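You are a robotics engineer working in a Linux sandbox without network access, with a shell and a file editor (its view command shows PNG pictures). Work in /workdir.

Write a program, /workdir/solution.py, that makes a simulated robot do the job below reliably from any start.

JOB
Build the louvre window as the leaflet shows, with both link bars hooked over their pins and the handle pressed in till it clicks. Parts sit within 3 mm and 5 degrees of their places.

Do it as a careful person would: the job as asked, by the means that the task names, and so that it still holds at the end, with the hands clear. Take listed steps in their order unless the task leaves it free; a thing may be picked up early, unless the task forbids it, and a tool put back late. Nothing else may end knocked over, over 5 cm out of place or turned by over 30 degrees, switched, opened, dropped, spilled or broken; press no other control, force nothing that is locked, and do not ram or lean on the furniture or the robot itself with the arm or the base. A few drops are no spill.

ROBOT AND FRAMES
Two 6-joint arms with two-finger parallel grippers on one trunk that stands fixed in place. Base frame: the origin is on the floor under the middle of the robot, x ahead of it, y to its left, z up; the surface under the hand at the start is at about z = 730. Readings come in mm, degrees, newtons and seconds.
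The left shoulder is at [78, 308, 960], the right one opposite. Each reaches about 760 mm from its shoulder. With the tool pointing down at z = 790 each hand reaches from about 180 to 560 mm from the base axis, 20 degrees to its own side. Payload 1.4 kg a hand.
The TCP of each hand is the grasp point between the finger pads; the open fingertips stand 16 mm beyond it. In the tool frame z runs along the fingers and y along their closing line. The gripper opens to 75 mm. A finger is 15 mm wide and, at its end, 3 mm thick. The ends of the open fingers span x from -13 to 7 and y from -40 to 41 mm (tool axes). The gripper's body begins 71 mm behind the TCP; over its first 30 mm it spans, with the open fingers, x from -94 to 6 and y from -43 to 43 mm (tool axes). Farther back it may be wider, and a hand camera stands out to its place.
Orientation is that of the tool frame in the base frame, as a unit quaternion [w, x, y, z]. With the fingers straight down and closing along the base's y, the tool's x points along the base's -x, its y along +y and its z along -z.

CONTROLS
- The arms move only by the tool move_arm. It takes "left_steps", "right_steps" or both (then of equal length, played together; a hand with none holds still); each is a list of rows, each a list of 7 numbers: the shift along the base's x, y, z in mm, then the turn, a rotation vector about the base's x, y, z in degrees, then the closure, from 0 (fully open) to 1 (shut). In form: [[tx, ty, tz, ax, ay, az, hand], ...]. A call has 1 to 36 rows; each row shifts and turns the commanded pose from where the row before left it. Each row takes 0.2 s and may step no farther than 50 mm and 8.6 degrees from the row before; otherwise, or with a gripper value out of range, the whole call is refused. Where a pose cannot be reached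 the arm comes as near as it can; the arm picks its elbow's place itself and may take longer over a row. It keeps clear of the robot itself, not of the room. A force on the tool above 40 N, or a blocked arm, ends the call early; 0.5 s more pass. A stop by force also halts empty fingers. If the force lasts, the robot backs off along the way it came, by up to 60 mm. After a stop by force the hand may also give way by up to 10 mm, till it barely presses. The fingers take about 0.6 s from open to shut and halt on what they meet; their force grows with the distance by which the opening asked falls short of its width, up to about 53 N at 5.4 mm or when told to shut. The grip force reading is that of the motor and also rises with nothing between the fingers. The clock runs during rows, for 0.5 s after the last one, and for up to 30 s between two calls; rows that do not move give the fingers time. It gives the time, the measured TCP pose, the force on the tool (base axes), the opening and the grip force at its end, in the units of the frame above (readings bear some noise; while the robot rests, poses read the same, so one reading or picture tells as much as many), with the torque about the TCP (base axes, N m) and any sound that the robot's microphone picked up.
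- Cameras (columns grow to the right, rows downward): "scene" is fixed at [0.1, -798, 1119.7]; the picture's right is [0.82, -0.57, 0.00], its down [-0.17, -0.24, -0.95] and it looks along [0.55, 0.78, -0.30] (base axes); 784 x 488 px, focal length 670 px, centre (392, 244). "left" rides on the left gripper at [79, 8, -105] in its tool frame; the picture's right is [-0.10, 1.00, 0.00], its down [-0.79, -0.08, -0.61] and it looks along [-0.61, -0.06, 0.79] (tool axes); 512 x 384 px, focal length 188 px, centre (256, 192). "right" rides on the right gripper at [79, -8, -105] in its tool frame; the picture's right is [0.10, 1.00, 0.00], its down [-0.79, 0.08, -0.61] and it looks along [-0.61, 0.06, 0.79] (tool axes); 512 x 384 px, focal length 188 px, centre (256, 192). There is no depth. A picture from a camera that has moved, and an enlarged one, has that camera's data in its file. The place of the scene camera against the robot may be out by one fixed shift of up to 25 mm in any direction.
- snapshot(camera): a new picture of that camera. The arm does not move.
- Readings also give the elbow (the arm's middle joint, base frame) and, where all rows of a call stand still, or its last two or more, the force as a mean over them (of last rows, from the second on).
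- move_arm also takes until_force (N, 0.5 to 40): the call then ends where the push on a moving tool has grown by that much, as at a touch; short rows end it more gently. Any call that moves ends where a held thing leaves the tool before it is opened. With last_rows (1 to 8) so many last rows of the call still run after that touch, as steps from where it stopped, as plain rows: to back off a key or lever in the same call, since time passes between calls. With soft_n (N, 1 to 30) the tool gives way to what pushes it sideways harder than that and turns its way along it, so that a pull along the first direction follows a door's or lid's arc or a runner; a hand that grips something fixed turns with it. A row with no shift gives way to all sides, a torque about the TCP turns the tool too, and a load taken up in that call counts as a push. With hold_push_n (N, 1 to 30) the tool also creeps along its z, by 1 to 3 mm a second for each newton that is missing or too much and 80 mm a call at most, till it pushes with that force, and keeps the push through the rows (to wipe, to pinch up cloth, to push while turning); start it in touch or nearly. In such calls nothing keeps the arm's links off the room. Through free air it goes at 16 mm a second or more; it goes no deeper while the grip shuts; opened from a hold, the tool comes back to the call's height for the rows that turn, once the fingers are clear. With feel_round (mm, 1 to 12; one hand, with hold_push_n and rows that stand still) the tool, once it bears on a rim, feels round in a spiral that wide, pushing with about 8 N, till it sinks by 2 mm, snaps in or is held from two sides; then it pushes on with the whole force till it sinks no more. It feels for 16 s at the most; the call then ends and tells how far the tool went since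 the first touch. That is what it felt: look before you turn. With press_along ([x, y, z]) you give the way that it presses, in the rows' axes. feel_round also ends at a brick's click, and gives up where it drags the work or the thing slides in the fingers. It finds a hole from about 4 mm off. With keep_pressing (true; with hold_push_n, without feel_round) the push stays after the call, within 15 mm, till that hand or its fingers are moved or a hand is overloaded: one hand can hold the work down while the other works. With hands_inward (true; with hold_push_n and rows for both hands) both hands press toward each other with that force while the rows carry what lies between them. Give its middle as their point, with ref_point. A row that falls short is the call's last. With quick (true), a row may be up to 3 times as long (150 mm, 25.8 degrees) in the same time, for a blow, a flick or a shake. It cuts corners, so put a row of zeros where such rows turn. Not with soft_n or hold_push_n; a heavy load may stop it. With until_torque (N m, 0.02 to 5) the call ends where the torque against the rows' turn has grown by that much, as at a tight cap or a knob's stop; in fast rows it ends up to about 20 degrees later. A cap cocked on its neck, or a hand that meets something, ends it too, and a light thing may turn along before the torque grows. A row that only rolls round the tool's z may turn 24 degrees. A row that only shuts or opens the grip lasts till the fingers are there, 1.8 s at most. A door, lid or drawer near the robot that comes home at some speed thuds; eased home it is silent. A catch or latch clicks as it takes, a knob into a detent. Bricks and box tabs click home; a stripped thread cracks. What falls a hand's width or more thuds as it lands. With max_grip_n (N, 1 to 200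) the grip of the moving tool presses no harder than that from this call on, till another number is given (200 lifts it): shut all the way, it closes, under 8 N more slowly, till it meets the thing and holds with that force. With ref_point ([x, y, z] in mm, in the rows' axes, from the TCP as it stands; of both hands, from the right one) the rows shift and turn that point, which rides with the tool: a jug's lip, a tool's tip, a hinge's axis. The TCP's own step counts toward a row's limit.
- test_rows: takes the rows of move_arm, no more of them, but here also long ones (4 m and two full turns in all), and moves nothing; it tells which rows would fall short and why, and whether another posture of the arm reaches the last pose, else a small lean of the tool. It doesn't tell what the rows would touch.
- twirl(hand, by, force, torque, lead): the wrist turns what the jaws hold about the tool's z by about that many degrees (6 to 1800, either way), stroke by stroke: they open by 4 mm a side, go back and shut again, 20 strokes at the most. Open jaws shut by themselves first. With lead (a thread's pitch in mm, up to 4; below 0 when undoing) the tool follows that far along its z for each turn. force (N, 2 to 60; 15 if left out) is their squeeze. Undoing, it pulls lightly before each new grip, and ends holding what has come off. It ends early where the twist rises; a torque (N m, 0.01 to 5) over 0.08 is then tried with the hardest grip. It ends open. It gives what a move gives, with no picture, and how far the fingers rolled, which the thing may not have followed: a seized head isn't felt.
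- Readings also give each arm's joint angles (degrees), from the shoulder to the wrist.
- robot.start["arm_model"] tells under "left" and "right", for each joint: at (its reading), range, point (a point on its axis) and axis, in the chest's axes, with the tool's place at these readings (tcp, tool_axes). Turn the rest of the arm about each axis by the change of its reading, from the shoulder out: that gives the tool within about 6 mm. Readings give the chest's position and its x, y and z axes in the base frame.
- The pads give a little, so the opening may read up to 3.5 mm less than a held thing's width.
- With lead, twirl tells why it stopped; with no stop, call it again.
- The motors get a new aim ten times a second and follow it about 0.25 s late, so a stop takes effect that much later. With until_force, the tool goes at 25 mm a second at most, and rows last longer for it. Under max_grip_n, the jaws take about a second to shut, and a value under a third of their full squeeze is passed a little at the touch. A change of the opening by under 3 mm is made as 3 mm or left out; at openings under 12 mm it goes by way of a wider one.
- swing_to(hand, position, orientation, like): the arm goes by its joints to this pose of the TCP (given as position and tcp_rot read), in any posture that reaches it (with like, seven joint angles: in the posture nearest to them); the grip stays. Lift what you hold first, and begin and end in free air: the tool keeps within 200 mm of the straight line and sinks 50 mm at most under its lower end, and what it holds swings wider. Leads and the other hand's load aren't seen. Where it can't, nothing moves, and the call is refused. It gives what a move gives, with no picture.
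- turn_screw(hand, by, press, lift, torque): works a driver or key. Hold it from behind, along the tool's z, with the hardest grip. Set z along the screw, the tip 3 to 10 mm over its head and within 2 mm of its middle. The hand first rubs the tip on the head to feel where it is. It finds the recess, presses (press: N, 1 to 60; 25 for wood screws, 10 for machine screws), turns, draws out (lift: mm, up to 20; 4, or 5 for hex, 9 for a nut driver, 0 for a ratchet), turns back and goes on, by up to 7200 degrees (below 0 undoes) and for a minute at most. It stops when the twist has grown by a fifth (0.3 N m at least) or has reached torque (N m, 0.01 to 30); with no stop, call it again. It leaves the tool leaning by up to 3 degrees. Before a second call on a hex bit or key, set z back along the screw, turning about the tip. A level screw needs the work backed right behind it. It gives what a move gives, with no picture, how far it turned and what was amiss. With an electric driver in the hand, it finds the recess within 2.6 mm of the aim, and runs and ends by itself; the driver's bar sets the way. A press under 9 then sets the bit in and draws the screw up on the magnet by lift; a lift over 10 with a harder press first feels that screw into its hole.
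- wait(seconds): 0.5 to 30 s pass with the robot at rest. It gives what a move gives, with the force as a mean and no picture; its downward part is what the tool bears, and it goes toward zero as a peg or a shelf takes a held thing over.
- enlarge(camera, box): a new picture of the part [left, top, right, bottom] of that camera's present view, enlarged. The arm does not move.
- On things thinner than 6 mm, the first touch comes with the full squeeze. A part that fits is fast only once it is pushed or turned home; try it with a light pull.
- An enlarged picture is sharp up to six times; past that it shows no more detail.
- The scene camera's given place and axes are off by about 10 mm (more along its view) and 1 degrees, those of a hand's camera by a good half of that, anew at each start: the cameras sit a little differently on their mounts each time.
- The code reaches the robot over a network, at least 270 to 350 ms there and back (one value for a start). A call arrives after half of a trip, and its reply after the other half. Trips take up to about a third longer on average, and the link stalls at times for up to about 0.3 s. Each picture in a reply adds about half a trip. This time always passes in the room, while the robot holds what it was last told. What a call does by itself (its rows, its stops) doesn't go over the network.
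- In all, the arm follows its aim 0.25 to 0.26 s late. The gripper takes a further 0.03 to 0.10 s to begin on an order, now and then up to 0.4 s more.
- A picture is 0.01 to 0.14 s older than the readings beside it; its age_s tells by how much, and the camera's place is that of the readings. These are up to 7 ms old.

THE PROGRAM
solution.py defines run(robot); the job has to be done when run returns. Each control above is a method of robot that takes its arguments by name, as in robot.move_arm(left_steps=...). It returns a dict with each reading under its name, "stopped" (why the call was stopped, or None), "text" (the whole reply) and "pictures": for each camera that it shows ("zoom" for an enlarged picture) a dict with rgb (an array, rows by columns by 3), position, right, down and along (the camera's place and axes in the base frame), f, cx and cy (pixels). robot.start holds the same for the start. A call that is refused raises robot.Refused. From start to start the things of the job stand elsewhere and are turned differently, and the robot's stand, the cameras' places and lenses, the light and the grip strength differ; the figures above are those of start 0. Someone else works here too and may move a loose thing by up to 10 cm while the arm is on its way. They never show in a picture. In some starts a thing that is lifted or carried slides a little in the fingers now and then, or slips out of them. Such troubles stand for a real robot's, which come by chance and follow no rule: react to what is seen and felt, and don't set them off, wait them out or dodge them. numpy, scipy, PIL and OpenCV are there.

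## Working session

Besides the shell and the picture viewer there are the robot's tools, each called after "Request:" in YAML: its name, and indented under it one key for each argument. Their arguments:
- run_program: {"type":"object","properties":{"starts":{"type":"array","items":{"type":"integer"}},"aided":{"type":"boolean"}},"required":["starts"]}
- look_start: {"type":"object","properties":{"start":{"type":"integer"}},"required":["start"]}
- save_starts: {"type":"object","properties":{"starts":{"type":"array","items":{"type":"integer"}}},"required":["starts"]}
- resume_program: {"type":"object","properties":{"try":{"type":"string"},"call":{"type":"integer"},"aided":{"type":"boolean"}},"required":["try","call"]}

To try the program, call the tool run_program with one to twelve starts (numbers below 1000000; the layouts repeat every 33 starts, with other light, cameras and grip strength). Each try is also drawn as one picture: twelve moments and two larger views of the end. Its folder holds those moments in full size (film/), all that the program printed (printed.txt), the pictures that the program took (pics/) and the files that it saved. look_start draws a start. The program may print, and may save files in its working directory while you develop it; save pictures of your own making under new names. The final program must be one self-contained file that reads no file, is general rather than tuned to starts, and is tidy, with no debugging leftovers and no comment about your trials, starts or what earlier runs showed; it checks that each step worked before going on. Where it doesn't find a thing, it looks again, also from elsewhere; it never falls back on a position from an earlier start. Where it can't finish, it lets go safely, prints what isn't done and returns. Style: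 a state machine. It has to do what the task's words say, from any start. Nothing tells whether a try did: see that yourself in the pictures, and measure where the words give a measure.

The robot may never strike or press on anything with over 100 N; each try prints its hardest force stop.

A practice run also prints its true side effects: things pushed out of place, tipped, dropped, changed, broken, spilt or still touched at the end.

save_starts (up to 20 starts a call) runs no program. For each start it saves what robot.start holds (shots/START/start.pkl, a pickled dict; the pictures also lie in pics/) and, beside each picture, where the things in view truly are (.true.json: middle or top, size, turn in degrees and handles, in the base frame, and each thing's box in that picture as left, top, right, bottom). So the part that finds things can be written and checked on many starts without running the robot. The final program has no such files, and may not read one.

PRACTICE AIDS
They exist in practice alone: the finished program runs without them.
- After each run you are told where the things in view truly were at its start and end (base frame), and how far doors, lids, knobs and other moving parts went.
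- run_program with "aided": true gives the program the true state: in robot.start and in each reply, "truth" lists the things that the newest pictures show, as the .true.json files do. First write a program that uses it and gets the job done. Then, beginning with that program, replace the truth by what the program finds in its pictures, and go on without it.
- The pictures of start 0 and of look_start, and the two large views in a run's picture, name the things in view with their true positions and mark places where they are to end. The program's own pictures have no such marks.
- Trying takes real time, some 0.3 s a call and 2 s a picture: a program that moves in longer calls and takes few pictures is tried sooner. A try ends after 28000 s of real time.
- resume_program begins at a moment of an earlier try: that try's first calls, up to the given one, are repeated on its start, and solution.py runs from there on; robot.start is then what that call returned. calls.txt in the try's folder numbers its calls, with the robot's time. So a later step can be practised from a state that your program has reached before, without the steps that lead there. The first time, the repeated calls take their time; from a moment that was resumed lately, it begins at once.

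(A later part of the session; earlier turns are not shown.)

```bash
cd /workdir; grep -n -B7 -A12 "slipped out" runs/028_start133/out.txt | cut -c1-170; grep -n -B7 -A14 "slipped out" runs/029_start115/out.txt | cut -c1-170; grep -c "slipped out" runs/02[6-9]*/out.txt
```

```text
619-[1875] FIT 142 part [76.] 0.76 356 [-1.1  0.2  1.1 -0.4  0.  -0.3] | err [ 0.2  2.4 -1. ]
620-[1878]    move right 7 to [ 462.1 -294.1  781.3] err [-0.5 -0.2  1. ] dq [-0.  -0.1 -0.2  0.5  0.  -0. ] F [-1.   0.2 -0.1] w 27.6 
621-[1880]    move right 4 to [ 466.3 -294.3  761.8] err [-0.9  0.6  1.5] dq [ 0.1 -0.2 -0.   0.4  0.1 -0. ] F [-1.1  0.3  1.1] w 27.6 
622-[1881] closed right short 1.7 width 3.6 4 [-0.6  0.1  1.7 -0.1  0.1  0. ]
623-[1884]    HEARD 432 stopped in row 3 (right hand): the held thing left the tool; the commanded pose is now the measured one
624-[1884] CUT stopped in row 3 (right hand): the held thing left the tool; the commanded pose is now the measured one []
625-[1884]    move right 3 to [ 465.7 -294.2  788.5] err [1.5 0.1 3.4] dq [-0.  -0.4 -0.2  0.2 -0.1  0. ] F [-0.3  0.4 -1.6] w 0.0 STOPPED
626:[1884] SETBACK the part has slipped out
627-[1884] STATE recovering call 432 step 10
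628-[1884] STATE choosing call 432 step 10
629-[1886] picks [('right', array([ 514., -294.,  743.]), 51, 280)]
630-[1886] STATE searching call 432 step 10
631-[1890]    move left 9 to [298.3 383.9 942.4] err [-0.7  0.6  2.7] dq [-0.  -0.1 -0.5  0.7  0.3  0.1] F [ 2.3  0.7 -0.2] w 14.7 
632-[1890]    move right 10 to [ 316.3 -318.4  931.1] err [1.8 2.  1. ] dq [ 0.5 -0.1 -0.  -0.4  0.1  0.4] F [ 3.1 -0.2  2. ] w 0.0 
633-[1895]    move left 2 to [298.3 383.9 942.4] err [-0.6  0.6  2.3] dq [-0.2 -0.1 -0.4  0.6 -0.  -0. ] F [1.6 0.6 0.3] w 14.7 
634-[1895]    move right 13 to [ 457.4 -211.3 1002.3] err [-0.7 -1.3 -2.7] dq [-0.3  0.2  0.2  0.1 -0.3 -0.2] F [-3.7 -1.4 -2. ] w 0.0 
635-[1901]    move left 1 to [298.3 383.9 942.4] err [-0.7 -0.2  1.1] dq [-0.  -0.1 -0.1  0.3 -0.1 -0. ] F [0.6 0.7 0.6] w 14.7 
636-[1901]    move right 14 to [ 492.7 -478.   944.3] err [-0.3  0.9 -1. ] dq [ 0.1 -0.   0.2 -0.1  0.1  0. ] F [-1.1  2.8  0.1] w 0.0 
637-[1904] standing gleaming [(array([ 508.5, -294.5,  735. ,    0. ,   -0. ,   -0. ]), 0.55)]
638-[1905] stray [ 509.3 -294.4  747.3] 0.55 0.73 1261 [0. 0. 1.]
502-[1730] FIT 125 part [86.] 0.86 219 [-2.3 -0.9  1.5 -0.6 -0.1 -0.1] | err [-1.3 -0.5  0.5]
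503-[1734]    move right 7 to [ 395.  -247.3  773.6] err [-1.  0. -1.] dq [-0.   0.2  0.2 -0.2 -0.2 -0.2] F [-2.3  0.6  1.9] w 28.0 
504-[1736]    move right 4 to [ 410.  -247.4  760.3] err [-1.9  1.5  0.6] dq [ 0.4 -0.4  0.3  0.3  0.1  0.1] F [-4.   0.2  4.9] w 28.3 
505-[1738] closed right short 1.8 width 3.6 4 [ 0.6 -0.4  1.7 -0.4 -0.1 -0.3]
506-[1741]    HEARD 356 stopped in row 3 (right hand): the held thing left the tool; the commanded pose is now the measured one
507-[1741] CUT stopped in row 3 (right hand): the held thing left the tool; the commanded pose is now the measured one []
508-[1741]    move right 3 to [ 410.5 -247.8  787. ] err [4.3 2.1 4.5] dq [-0.1 -0.5 -0.5  0.2 -0.6  0. ] F [ 0.1  0.1 -1.6] w 0.0 STOPPED
509:[1741] SETBACK the part has slipped out
510-[1741] STATE recovering call 356 step 9
511-[1741] STATE choosing call 356 step 9
512-[1743] picks [('right', array([ 463., -287.,  747.]), 240, 0), ('right', array([ 465., -246.,  744.]), 259, 280)]
513-[1743] STATE picking call 356 step 9
514-[1748]    move right 3 to [ 376.6 -286.8  791. ] err [-0.   1.5 -0.4] dq [ 0.2  0.2  0.1 -0.4 -0.2 -0. ] F [ 2.2  0.4 -2.6] w 28.0 
515-[1751] FIT 126 part [82.] 0.82 206 [-1.8 -1.1  1.6 -0.6 -0.4 -0. ] | err [-0.8 -0.8  0.5]
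516-[1754]    move right 7 to [ 395.4 -287.6  773.4] err [-2.  -0.4 -1.4] dq [ 0.   0.2  0.3 -0.3  0.2  0. ] F [-0.9  0.7  2.3] w 28.0 
517-[1757]    move right 6 to [ 395.4 -287.6  773.4] err [ 0.2  0.2 -0.4] dq [ 0.1 -0.  -0.3  0.6  0.2  0.2] F [-2.1  0.2  1.4] w 28.0 
518-[1759]    move right 4 to [ 410.4 -287.7  760.2] err [-1.6 -0.2  0.9] dq [-0.2 -0.5  0.3  0.2 -0.4  0.2] F [-4.  -0.6  6. ] w 28.0 
519-[1761] closed right short 1.7 width 3.6 4 [-1.5  0.5  1.1  0.2  0.   0.3]
520-[1764]    move right 3 to [ 408.8 -287.2  786.3] err [ 2.9 -0.5  2.6] dq [-0.1 -0.2 -0.2 -0.3 -0.  -0. ] F [ 0.4  0.  -3. ] w 3.6 
521-[1764] STATE routing call 363 step 9
522-[1764] routing right inf
523-[1764] STATE passing call 363 step 9
runs/026_start48/out.txt:0
runs/026_start49/out.txt:0
runs/026_start53/out.txt:0
runs/026_start56/out.txt:1
runs/027_start100/out.txt:0
runs/027_start59/out.txt:0
runs/027_start82/out.txt:0
runs/027_start86/out.txt:0
runs/028_start133/out.txt:1
runs/028_start69/out.txt:0
runs/028_start76/out.txt:0
runs/028_start79/out.txt:0
runs/029_start115/out.txt:1
runs/029_start60/out.txt:0
runs/029_start65/out.txt:0
runs/029_start92/out.txt:0
```

```bash
cd /workdir; grep -n -B12 -A3 "slipped out" runs/026_start56/out.txt | cut -c1-170; grep -l "left the tool" runs/*/out.txt runs/*/replies.txt 2>/dev/null; cat src/c_arm.py | sed -n 1,188p
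```

```text
707-[2776] picks [('left', array([457., 356., 788.]), 45, 0), ('left', array([462., 300., 786.]), 45, 0), ('left', array([460., 245., 786.]), 45, 0), ('right', array([460
708-[2776] STATE picking call 439 step 6
709-[2799]    move right 17 to [ 313.3 -384.   940.8] err [-0.9  1.5  1.4] dq [ 0.3 -0.1 -0.1  0.5  0.1  0.1] F [ 2.5 -0.6  0.4] w 21.1 
710-[2799]    move left 15 to [429.2 355.1 861.5] err [-0.  -1.9  1.2] dq [ 0.3 -0.2 -0.   0.2  0.2  0.3] F [ 0.9 -0.4  1.6] w 28.9 
711-[2802] FIT 126 part [86.] 0.86 360 [ 1.7 -0.   0.6 -0.3 -0.2  0.4] | err [-3.3  5.5  3. ]
712-[2807]    move left 7 to [446.7 355.4 839. ] err [-1.2  0.7 -1.4] dq [-0.2  0.1  0.1  0.1 -0.1 -0.3] F [-1.6  0.2  0.5] w 28.9 
713-[2810]    move left 6 to [446.7 355.4 839. ] err [-1.1 -0.  -0. ] dq [-0.  -0.2  0.3 -0.1 -0.  -0. ] F [-1.1 -0.2 -0.1] w 28.9 
714-[2814]    move left 4 to [458.1 355.4 822.6] err [-0.1 -0.4 -0.5] dq [ 0.1  0.1  0.  -0.   0.   0. ] F [-2.7 -0.1  1. ] w 28.9 
715-[2817] closed left short -0.4 width 4.8 5 [-0.1 -1.7 -0.3 -0.3  0.1  0.2]
716-[2824]    HEARD 446 stopped in row 6 (left hand): the held thing left the tool; the commanded pose is now the measured one
717-[2824] CUT stopped in row 6 (left hand): the held thing left the tool; the commanded pose is now the measured one []
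718-[2824]    move left 6 to [458.  353.7 872.3] err [1.7 1.4 1.8] dq [-0.  -0.1 -0.1 -0.3  0.3 -0. ] F [ 1.2 -0.5 -1.4] w 0.0 STOPPED
719:[2824] SETBACK the part has slipped out
720-[2824] STATE recovering call 446 step 6
721-[2824] STATE choosing call 446 step 6
722-[2828] picks [('left', array([462., 300., 786.]), 45, 0), ('left', array([460., 245., 786.]), 45, 0), ('left', array([461., 355., 781.]), 45, 280), ('right', array([4
runs/026_start56/out.txt
runs/028_start133/out.txt
runs/029_start115/out.txt
runs/026_start56/replies.txt
runs/028_start133/replies.txt
runs/029_start115/replies.txt
# ---------------------------------------------------------------- the arms

UPPER_ARM, FOREARM, WRIST, ELBOW_BEND = 264.0, 252.24, 73.9, 13.76
WRIST_TO_TCP = np.array([44.0, 0.0, 166.3])
JOINT_LOW = np.array([-144, -84, 6, -84, 6, -114.0])
JOINT_HIGH = np.array([169, 114, 171, 84, 174, 114.0])
STIFFNESS = np.array([80, 80, 80, 10, 10, 10.0])
FULL_OPENING, SHUT = 75.0, 1.5
PLATFORM_CORNER = np.array([169.0, 425.0, 861.0])
FINGER_Z = (-50, -42, -32, -26, -13, -6, 16)
FINGER_BACK = (-100, -80, -55, -48, -33, -27, -7)
FINGER_THICKNESS = (24, 20, 15, 12, 8.5, 7, 3)
LINK_BALLS = (beads((0, 0, 60), (0, 0, UPPER_ARM), 42),
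              beads((0, 0, 0), (0, 0, FOREARM - 40), 46),
              np.vstack([beads((0, 0, 0), (0, 0, WRIST), 38), beads((-25, 0, WRIST), (-70, 0, WRIST), 37)]))
PALM_BALLS = np.vstack([beads((-44, 0, -100), (-44, 0, -170), 32), beads((0, 0, -125), (70, 0, -125), 8)]
                       + [beads((-84, y, -68), (-10, y, -68), 20) for y in (-24, 0, 24)] + [(88, y, -122, 19) for y in (-8, 8)])


def finger_balls():
    """Balls that fill the finger on the tool's +y side, with its pad at y = 0."""
    rows, z = [], 14.3
    while z > FINGER_Z[0]:
        r = np.interp(z, FINGER_Z, FINGER_THICKNESS) / 2
        rows.append(beads((6.5 - r, r, z), (np.interp(z, FINGER_Z, FINGER_BACK) + 1.3 * r, r, z), r + 0.3, 2 * r))
        z -= 1.9 * r
    rib = beads((3, 0, -8), (3, 0, -64), 4.5, 8)
    rib[:, 1] = np.interp(rib[:, 2], FINGER_Z, FINGER_THICKNESS) - 3
    return np.vstack([*rows, rib, beads((-4, 12, -58), (-88, 12, -58), 13, 21)])


def fingertips(opening):
    """The ends of both fingers, in the tool's axes."""
    tip = np.vstack([block((-4.5, 5.5), (0, 2.5), [15.1]), block((-17, 6.5), (0, 4.8), [0])]) + [0, opening / 2, 0]
    shape = Shape([tip, tip * [1, -1, 1]], 1)
    shape.weight[shape.points[:, 2] < 1] = 0
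    return shape


FINGER_BALLS = finger_balls()


def hand_balls(opening):
    """The gripper and its camera as balls in the tool's axes, for one opening or several."""
    finger = FINGER_BALLS + np.multiply.outer(opening, [[0, 0.5, 0, 0]])
    palm = np.broadcast_to(PALM_BALLS, np.shape(opening) + PALM_BALLS.shape)
    return np.concatenate([finger, finger * [1, -1, 1, 1], palm], -2)


def camera_pose(picture):
    axes = np.array([picture["right"], picture["down"], picture["along"]]).T
    return pose(Rotation.from_matrix(axes).as_matrix(), picture["position"])


class Arm:
    """One arm: its kinematics, the errors of its readings, and what it holds.

    Plans are made in true joint angles; the motors' readings differ from those by an offset and a sag.
    The errors are: six joint offsets, the sag of two wrist joints, five for the base and six for the camera.
    """

    def __init__(self, side, start):
        self.side, self.sign = side, 1 if side == "right" else -1
        self.drawn_base = shift(60, -300 * self.sign, start["chest position"][2])
        self.errors = np.zeros(19)
        self.held, self.closure, self.trail = None, 0.0, collections.deque(maxlen=16)
        self.read(start)
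        self.aim, self.lead = self.motors.copy(), np.zeros(6)
        self.lens = start["pictures"][side]
        self.drawn_mount = inv(self.fk(self.motors, self.drawn_base)) @ camera_pose(self.lens)

    def base(self, errors=None):
        return nudge(self.drawn_base, (self.errors if errors is None else errors)[..., 8:13] @ np.eye(5, 6))

    def links(self, q, base=None):
        """Poses of the upper arm, forearm, wrist and tool."""
        q = np.moveaxis(q, -1, 0)
        base = self.base() if base is None else base
        upper = base @ turn("z", self.sign * q[0]) @ shift(20, 0, 0) @ turn("y", q[1])
        fore = upper @ shift(0, 0, UPPER_ARM) @ turn("y", q[2] - ELBOW_BEND)
        wrist = fore @ shift(0, 0, FOREARM) @ turn("y", q[3] + ELBOW_BEND)
        roll = turn("x", self.sign * (q[4] - 90)) @ turn("z", self.sign * q[5])
        return upper, fore, wrist, wrist @ shift(0, 0, WRIST) @ roll @ shift(*WRIST_TO_TCP)

    def fk(self, q, base=None):
        return self.links(q, base)[3]

    def ik(self, T, margin=2.0):
        """Joint angles for tool poses; NaN where the arm can't get there with this many degrees to spare."""
        T = inv(self.base()) @ T
        wrist = put(T, -WRIST_TO_TCP)
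        azimuth = np.degrees(np.arctan2(wrist[..., 1], wrist[..., 0]))
        M = turn("z", -azimuth) @ T
        pitch = np.arctan2(M[..., 0, 2], M[..., 2, 2]) % (2 * np.pi)
        out = norm(wrist[..., :2]) - 20 - WRIST * np.sin(pitch)
        up = wrist[..., 2] - WRIST * np.cos(pitch)
        cosine = (out ** 2 + up ** 2 - UPPER_ARM ** 2 - FOREARM ** 2) / (2 * UPPER_ARM * FOREARM)
        bend = np.arccos(np.clip(cosine, -1, 1))
        lift = np.arctan2(out, up) - np.arctan2(FOREARM * np.sin(bend), UPPER_ARM + FOREARM * np.cos(bend))
        q = np.degrees(np.stack([self.sign * np.radians(azimuth), lift, bend, pitch - lift - bend,
                                 self.sign * np.arcsin(np.clip(-M[..., 1, 2], -1, 1)),
                                 self.sign * np.arctan2(M[..., 1, 0], M[..., 1, 1])], -1))
        q += [0, 0, ELBOW_BEND, -ELBOW_BEND, 90, 0]
        return np.where((self.room(q) > margin)[..., None], q, np.nan)

    def room(self, q):
        """Degrees left to the nearest joint limit, or to a nearly straight elbow."""
        motors = q - self.errors[:6]
        limits = np.minimum(motors - JOINT_LOW, JOINT_HIGH - motors).min(-1)
        return np.minimum(limits, (motors[..., 2] - ELBOW_BEND - 14) / 2)

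    def gravity(self, q):
        """Rough torques (N m) of the arm's weight on its joints."""
        a, b, c = (np.radians(q[..., 1:k].sum(-1) - bend) for k, bend in ((2, 0), (3, ELBOW_BEND), (4, 0)))
        side = np.radians(q[..., 4] - 90)
        wrist = np.sin(c) * (0.96 + 0.48 * np.cos(side))
        elbow = wrist + 5.1 * np.sin(b)
        return np.stack([0 * a, elbow + 8.2 * np.sin(a), elbow, wrist, -0.48 * np.sin(side) * np.cos(c), 0 * a], -1)

    def deflection(self, q, errors=None):
        """True joint angles less the motors' readings."""
        errors = self.errors if errors is None else errors
        return errors[..., :6] + errors[..., 6:8] @ np.eye(6)[3:5] * self.gravity(q)

    def friction(self, q):
        """Degrees by which each joint trails its command."""
        return [0.12, 0.25, 0.2, 0.28, 0.33, 0.2] + np.abs(self.gravity(q)) * [0, 0.06, 0.035, 0, 0, 0]

    def yielding(self, q, force, point):
        """Degrees by which the commands have to lead the joints for a force (N) at a point that rides with the tool."""
        tool = self.fk(q)[..., None, :, :]
        moved = self.fk(q[..., None, :] + 0.01 * np.eye(6)) @ inv(tool) @ pose(p=point)[..., None, :, :]
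        levers = np.degrees(moved[..., :3, 3] - point[..., None, :]) / 10
        return np.degrees(levers @ force / STIFFNESS)

    def bearing(self, q):
        """Degrees by which the commands have to lead the joints to bear the held part."""
        if not self.held:
            return np.zeros_like(q)
        return self.yielding(q, self.held.shape.load * UP, put(self.fk(q) @ self.grip, self.held.shape.centre))

    def mount(self, errors=None):
        return self.drawn_mount @ nudge(np.eye(4), (self.errors if errors is None else errors)[..., 13:])

    def camera(self, motors, errors=None):
        return self.fk(motors + self.deflection(motors, errors), self.base(errors)) @ self.mount(errors)

    @property
    def q(self):
        return self.motors + self.deflection(self.motors)

    @property
    def tool(self):
        return self.fk(self.q)

    def read(self, reply):
        """Takes over the readings; the finer pose reading sharpens the joint angles."""
        q = np.delete(reply[self.side + "_joint angles"], 2)
        axes = Rotation.from_quat(np.roll(reply[self.side + "_tcp_rot"], -1)).as_matrix()
        T, trust = self.fk(q, self.drawn_base), np.array([1, 1, 1, 1.6, 1.6, 1.6]) / 0.1
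        J = gap(self.fk(q + 0.01 * np.eye(6), self.drawn_base), T).T * trust[:, None] / 0.01
        miss = gap(pose(axes, reply[self.side + "_position"]), T) * trust
        self.motors = q + np.linalg.solve(J.T @ J + np.eye(6) / 0.04 ** 2, J.T @ miss)
        self.opening = reply[self.side + "_width"]
        self.force = np.array(reply.get(self.side + "_mean force", reply[self.side + "_contact_force"]))
        if self.held:
            self.held.T = self.tool @ self.grip

    def balls(self, q, opening):
        """Upper arm, forearm, wrist and hand as balls, in this order."""
        return np.concatenate([carry(T, balls) for T, balls in
                               zip(self.links(q), [*LINK_BALLS, hand_balls(opening)])], -2)

    def own_room(self, q, balls):
        """The least distance from the wrist, the hand and its load to the arm's own base, upper arm and forearm.

        The robot also keeps the hand off its platform, going by the motors' readings.
        """
        upper, fore = (T[..., None, :3, 3] for T in self.links(q)[:2])
        palm = put(self.fk(q - self.deflection(q), self.drawn_base), PALM_BALLS[:, :3])
        room = ((np.abs(palm) - PLATFORM_CORNER).max(-1) - PALM_BALLS[:, 3]).min(-1)
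        balls = balls[..., len(LINK_BALLS[0]) + len(LINK_BALLS[1]):, :]
        for a, b in ((self.base()[:3, 3] - 100 * UP, upper), (upper, fore)):
            share = np.clip(np.sum((balls[..., :3] - a) * unit(b - a), -1) / norm(b - a), 0, 1)
            room = np.minimum(room, (norm(balls[..., :3] - a - share[..., None] * (b - a)) - balls[..., 3]).min(-1) - 51)
        return room
```

```bash
cd /workdir
cat tmp/ed.py; sed -n 1,259p src/a_geometry.py | grep -n "^def \|^class \|    def "; sed -n '/^def nudge/,/^def [a-m]/p' src/a_geometry.py | head -50; sed -n '/^class Thing/,$p' src/a_geometry.py
```

```text
def sub(f,a,b,c=1):
    f='/workdir/src/'+f if not f.startswith('/') else f
    s=open(f).read(); assert a in s,(f,a); open(f,'w').write(s.replace(a,b) if c==0 else s.replace(a,b,c))
def cut(f,a,b,new):
    """replaces from the start of a up to the start of b"""
    f='/workdir/src/'+f; s=open(f).read(); i=s.index(a); j=s.index(b,i+1) if b else len(s); open(f,'w').write(s[:i]+new+s[j:])
27:class Setback(Exception):
31:class Stopped(Setback):
37:def norm(v):
41:def unit(v):
46:def pose(R=np.eye(3), p=(0, 0, 0)):
52:def shift(x, y, z):
56:def turn(axis, degrees):
67:def inv(T):
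72:def put(T, points):
79:def nudge(T, step, about=None):
87:def gap(A, B):
94:def heading(z, x, p=(0, 0, 0)):
101:def grid(*axes):
106:def block(x, y, z):
110:def rod(axis, centre, rings, sides=24):
118:def beads(a, b, radius, spacing=None):
124:def carry(T, balls):
129:def spiral(count):
138:class Shape:
145:    def __init__(self, solids, spacing, lines=(), boxes=None, balls=None, colour=None, spots=None, load=0.0):
178:    def along(a, b, spacing, one, two, is_round, solid):
184:    def holds(self, points):
187:    def hides(self, eye, points):
197:    def seen(self, eye):
206:    def aspects(self):
222:class Thing:
225:    def __init__(self, shape, T):
229:    def centre(self):
233:    def balls(self):
237:    def corners(self):
240:    def distance(self, points):
249:    def clearance(self, balls, most=30.0):
def nudge(T, step, about=None):
    """The pose shifted by step[:3] and turned by the rotation vector step[3:]."""
    step = np.asarray(step, float)
    about = T[..., :3, 3] if about is None else about
    R = Rotation.from_rotvec(step[..., 3:].reshape(-1, 3), degrees=True).as_matrix().reshape(step.shape[:-1] + (3, 3))
    return pose(R @ T[..., :3, :3], about + (R @ (T[..., :3, 3] - about)[..., None])[..., 0] + step[..., :3])


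def gap(A, B):
class Thing:
    """A shape at a pose. A part notes how well it was seen, its failed picks, and its place in the frame once seated."""

    def __init__(self, shape, T):
        self.shape, self.T, self.merit, self.failures, self.seat = shape, T, 0.0, 0, None

    @property
    def centre(self):
        return put(self.T, self.shape.centre)

    @property
    def balls(self):
        return carry(self.T, self.shape.balls)

    @property
    def corners(self):
        return put(self.T, self.shape.corners)

    def distance(self, points):
        """How far the points lie outside the thing's boxes."""
        local, least = np.moveaxis(put(inv(self.T), points), -1, 0).astype(np.float32, order="C"), np.inf
        for low, high in self.shape.boxes.astype(np.float32):
            x, y, z = (np.maximum(a - along, along - b) for a, along, b in zip(low, local, high))
            outside = np.sqrt(np.maximum(x, 0) ** 2 + np.maximum(y, 0) ** 2 + np.maximum(z, 0) ** 2)
            least = np.minimum(least, outside + np.minimum(np.maximum(np.maximum(x, y), z), 0))
        return least

    def clearance(self, balls, most=30.0):
        """The least distance to each set of balls, up to a bound."""
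        flat, corners = balls.reshape(-1, 4), self.corners
        near = np.flatnonzero(flat[:, 2] - flat[:, 3] < corners[:, 2].max() + most)
        for k in (1, 0):
            near = near[np.abs(flat[near, k] - corners[:, k].mean()) < np.ptp(corners[:, k]) / 2 + flat[near, 3] + most]
        room = np.full(balls.shape[:-2], most, float)
        np.minimum.at(room.reshape(-1), near // balls.shape[-2], self.distance(flat[near, :3]) - flat[near, 3])
        return room
```

```bash
cd /workdir; cat dev/dbg.py; cat dev/replay.py; cat build.py
```

```text
import numpy as np, cv2, pickle, sys, os, time
def draw(view,outlines=(),scale=2,gam=0.7,mask=False,text=None):
    im=(255*(view.rgb/255.)**gam).astype('uint8')
    if mask: im[view.blocked<9999]=(im[view.blocked<9999]*.6+[90,0,0]).astype('uint8')
    im=cv2.resize(im,None,fx=scale,fy=scale,interpolation=cv2.INTER_CUBIC)
    for o in outlines:
        if o.view is not view: continue
        good=np.exp(-o.offset**2/(0.8**2+(0.5*o.scale)**2))*np.minimum(2*o.strength,1)>.4 if hasattr(o,'offset') else np.ones(len(o.pixels),bool)
        for p,g in zip((o.pixels+.5)*scale-.5,good): cv2.circle(im,tuple(int(round(a*16)) for a in p),int(8+4*scale),(0,255,0) if g else (255,0,255),-1,cv2.LINE_AA,4)
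    if text: cv2.putText(im,text,(4,14),0,.45,(255,255,0),1,cv2.LINE_AA)
    return im
def show(ims,cols,path='/workdir/tmp/s1.png'):
    H=max(i.shape[0] for i in ims);W=max(i.shape[1] for i in ims); S=np.zeros((H*((len(ims)+cols-1)//cols),W*cols,3),'uint8')
    for k,i in enumerate(ims): S[(k//cols)*H:(k//cols)*H+i.shape[0],(k%cols)*W:(k%cols)*W+i.shape[1]]=i
    cv2.imwrite(path,S[...,::-1])
VIEWS=[]; T0=time.time(); LIVE=False
def begin(robot):
    global LIVE; LIVE=True
    np.set_printoptions(suppress=True,linewidth=220,precision=1)
    sys.stdout=open('out.txt','w',buffering=1)
def log(*a):
    print('[%4d]'%(time.time()-T0),*a)
def seen(view):
    view.n=len(VIEWS); view.T_read=view.T.copy(); view.truth=TRUTH; VIEWS.append(view)
def moved(body,plans,done):
    if LIVE:
        for arm,rows in plans.items():
            g=arm.fk(rows[-1]); log('   move',arm.side,len(rows),'to',g[:3,3],'err',arm.tool[:3,3]-g[:3,3],'dq',arm.q-rows[-1],'F',arm.force,'w',arm.opening,'' if done else 'STOPPED')
def save(name,obj):
    import __main__,types
    class P(pickle.Pickler):
        def persistent_id(s,o):
            if type(o).__name__=='Robot' or type(o).__name__=='Mock': return ('robot',)
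            if type(o).__name__=='Kind': return ('g',[k for k,v in G.items() if v is o][0])
            if isinstance(o,type) and o.__name__ in G and G[o.__name__] is o: return ('g',o.__name__)
            if type(o).__name__=='Shape':
                for k,v in G.items():
                    if v is o: return ('g',k)
            return None
    P(open(name,'wb')).dump(obj)
def load(name,G_,robot=None):
    class U(pickle.Unpickler):
        def persistent_load(s,p): return robot if p[0]=='robot' else G_.get(p[1])
    return U(open(name,'rb')).load()
G={}
CALLS=0; TRUTH=[]; FITS=0
def called(method,reply):
    global CALLS,TRUTH; CALLS+=1
    if reply.get('truth') and reply.get('pictures'): TRUTH=reply['truth']
    t=reply.get('text','')
    if LIVE: open('replies.txt','a').write('== %d %s %s\n%s\n'%(CALLS,method,[k for k in reply if not k.startswith(('left_','right_'))],t))
    for l in t.splitlines():
        if LIVE and any(w in l for w in('heard','stopped','left the','slip')): log('   HEARD',CALLS,l[:230])
def start(robot,G_):
    global G,CALLS; G=G_; begin(robot); os.makedirs('st',exist_ok=True); os.makedirs('fit',exist_ok=True)
    if 'scene' not in (robot.start.get('pictures') or {}):
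        name=open('/workdir/tmp/resume.txt').read().split()
        job,state,CALLS=load(name[0],G,robot); log('resumed',name,state,CALLS)
        for arm in job.arms: arm.read(robot.start); vars(arm).setdefault('lead',np.zeros(6)); vars(arm).setdefault('trail',__import__('collections').deque(maxlen=16))
        for k,v in dict(detours=0,plan=None,spots=[],surveyed=True,clicks=0).items(): vars(job).setdefault(k,v)
        job.frame.merit=1.
        if len(name)>2: exec(' '.join(name[2:]),G,dict(job=job))
        return job,getattr(job,name[1] if len(name)>1 else state)
    job=G['Job'](robot); return job,job.calibrating
def state(job,state):
    log('STATE',state.__name__,'call',CALLS,'step',12-len(job.steps))
    w=job.wide_views; job.wide_views=[]; job.calibration.cov=None
    save('st/%03d_%s.pkl'%(CALLS,state.__name__),(job,state.__name__,CALLS)); job.wide_views=w
NAME={'CLIP':'slat clip','SLAT':'glass slat','BAR':'link bar','HANDLE':'louvre handle'}
def fit(tag,outlines,item,before,frame=None,wholes=()):
    global FITS; FITS+=1
    if not LIVE: return
    sh,ln=G['support'](outlines,item if hasattr(item,'shape') else None); extra=''; views=list({id(o.view):o.view for o in outlines}.values())
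    if item is None:
        for k,v in enumerate(views): cv2.imwrite('fit/%03d_%d.jpg'%(FITS,k),draw(v,outlines,1.5,text='%d %s'%(FITS,tag))[...,::-1])
        return log('FIT',FITS,tag)
    c=G['shift'](*item.shape.centre) if hasattr(item,'shape') else np.eye(4)
    if hasattr(item,'shape'):
        n=[v for k,v in NAME.items() if G[k] is item.shape][0]; T=[t for v in views for t in v.truth if t['name']==n]
        if T:
            t=min(T,key=lambda t:np.linalg.norm(item.centre-t['centre'])); e=item.centre-t['centre']; extra='| err %s'%e
            F=[t for v in views for t in v.truth if t['name']=='louvre frame']
            if frame and F:
                Ft=G['shift'](*F[0]['centre'][:2],730)@G['turn']('z',F[0]['yaw'])
                extra='| in frame %s true %s tilt %s yaw %s'%(G['put'](G['inv'](frame.T),item.centre),G['put'](G['inv'](Ft),np.array(t['centre'],float)),t['tilt'],(t['yaw']-F[0]['yaw']+180)%360-180)
    log('FIT',FITS,tag,'%.2f %d'%(sh,ln),G['gap'](item.T@c,before@c),extra)
    for k,v in enumerate(views): cv2.imwrite('fit/%03d_%d.jpg'%(FITS,k),draw(v,outlines,1.5,text='%d %s %s'%(FITS,tag,v.arm.side))[...,::-1])
    for v in views: v.masks={}
    save('fit/%03d.pkl'%FITS,(tag,views,item,before,frame))
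    if wholes: save('fit/%03d_w.pkl'%FITS,wholes)

def setback():
    import traceback
    e=sys.exc_info()[1]
    log('SETBACK',e if isinstance(e,G['Setback']) else 'EXCEPTION '+traceback.format_exc())
"""replays the recorded replies of a run: job=replay.job(SS,run); job.calibrating(); job.surveying()"""
import re,json,glob,ast,numpy as np,cv2,os,pickle
def pic(path):
    d=json.load(open(path[:-4]+'.json')); d['rgb']=cv2.imread(path)[...,::-1].copy(); return d
def blocks(run):
    out=[]; P=[p for p in sorted(glob.glob(f'/workdir/runs/{run}/pics/*.png'),key=lambda p:int(os.path.basename(p).split('_')[0])) if '/000_' not in p]
    for b in open(f'/workdir/runs/{run}/replies.txt').read().split('== ')[1:]:
        h,*ls=b.splitlines(); n,m=int(h.split()[0]),h.split()[1]; r={'text':'\n'.join(ls),'stopped':None,'n':n,'method':m}
        for l in ls:
            k,_,v=l.partition(': ')
            try: r[k]=ast.literal_eval(v)
            except Exception: pass
        if m!='move_arm':
            p=P.pop(0); r['pic']=p
        out.append(r)
    return out
class Mock:
    Refused=KeyError
    def __init__(s,run):
        s.B=blocks(run); s.k=0
    def next(s,**a):
        r=dict(s.B[s.k]); s.k+=1
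        if 'pic' in r: r['pictures']={os.path.basename(r['pic']).split('_')[1][:-4]:pic(r['pic'])}
        return r
    move_arm=snapshot=enlarge=next
def job(SS,run,st='000_calibrating'):
    rb=Mock(run); SS.dbg.G=vars(SS); J,_,rb.k=SS.dbg.load(f'/workdir/runs/{run}/st/{st}.pkl',vars(SS),rb); rb.k or J.forget(); SS.dbg.VIEWS.clear()
    def travel(*a):
        while rb.B[rb.k]['method']=='move_arm': J.call('move_arm')
    J.visit=travel; J.travel=travel
    def look(arm,points=None,margin=12):
        r=J.call('snapshot'); v=SS.View(list(r['pictures'].values())[0],arm,np.vstack([J.balls(e,load=False) for e in J.arms])); SS.dbg.seen(v); return v
    J.look=look
    return J
"""python build.py [final] [extra.py]: concatenates src/*.py into solution.py (dev lines end with #DEV)."""
import sys,glob
def text(final=False,extra=()):
    s=''.join(open(f).read() for f in sorted(glob.glob('/workdir/src/[a-z]_*.py')))
    if final: s=''.join(l for l in s.splitlines(True) if not l.rstrip().endswith('#DEV'))
    else: s='import sys; sys.path.insert(0,"/workdir/dev"); import dbg\n'+s.replace("    job = Job(robot)\n    state = job.calibrating\n","")
    return s.rstrip()+'\n'+''.join('\n\n'+open(f).read() for f in extra)
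if __name__=='__main__':
    open('/workdir/solution.py','w').write(text('final' in sys.argv,[a for a in sys.argv[1:] if a.endswith('.py')]))
```

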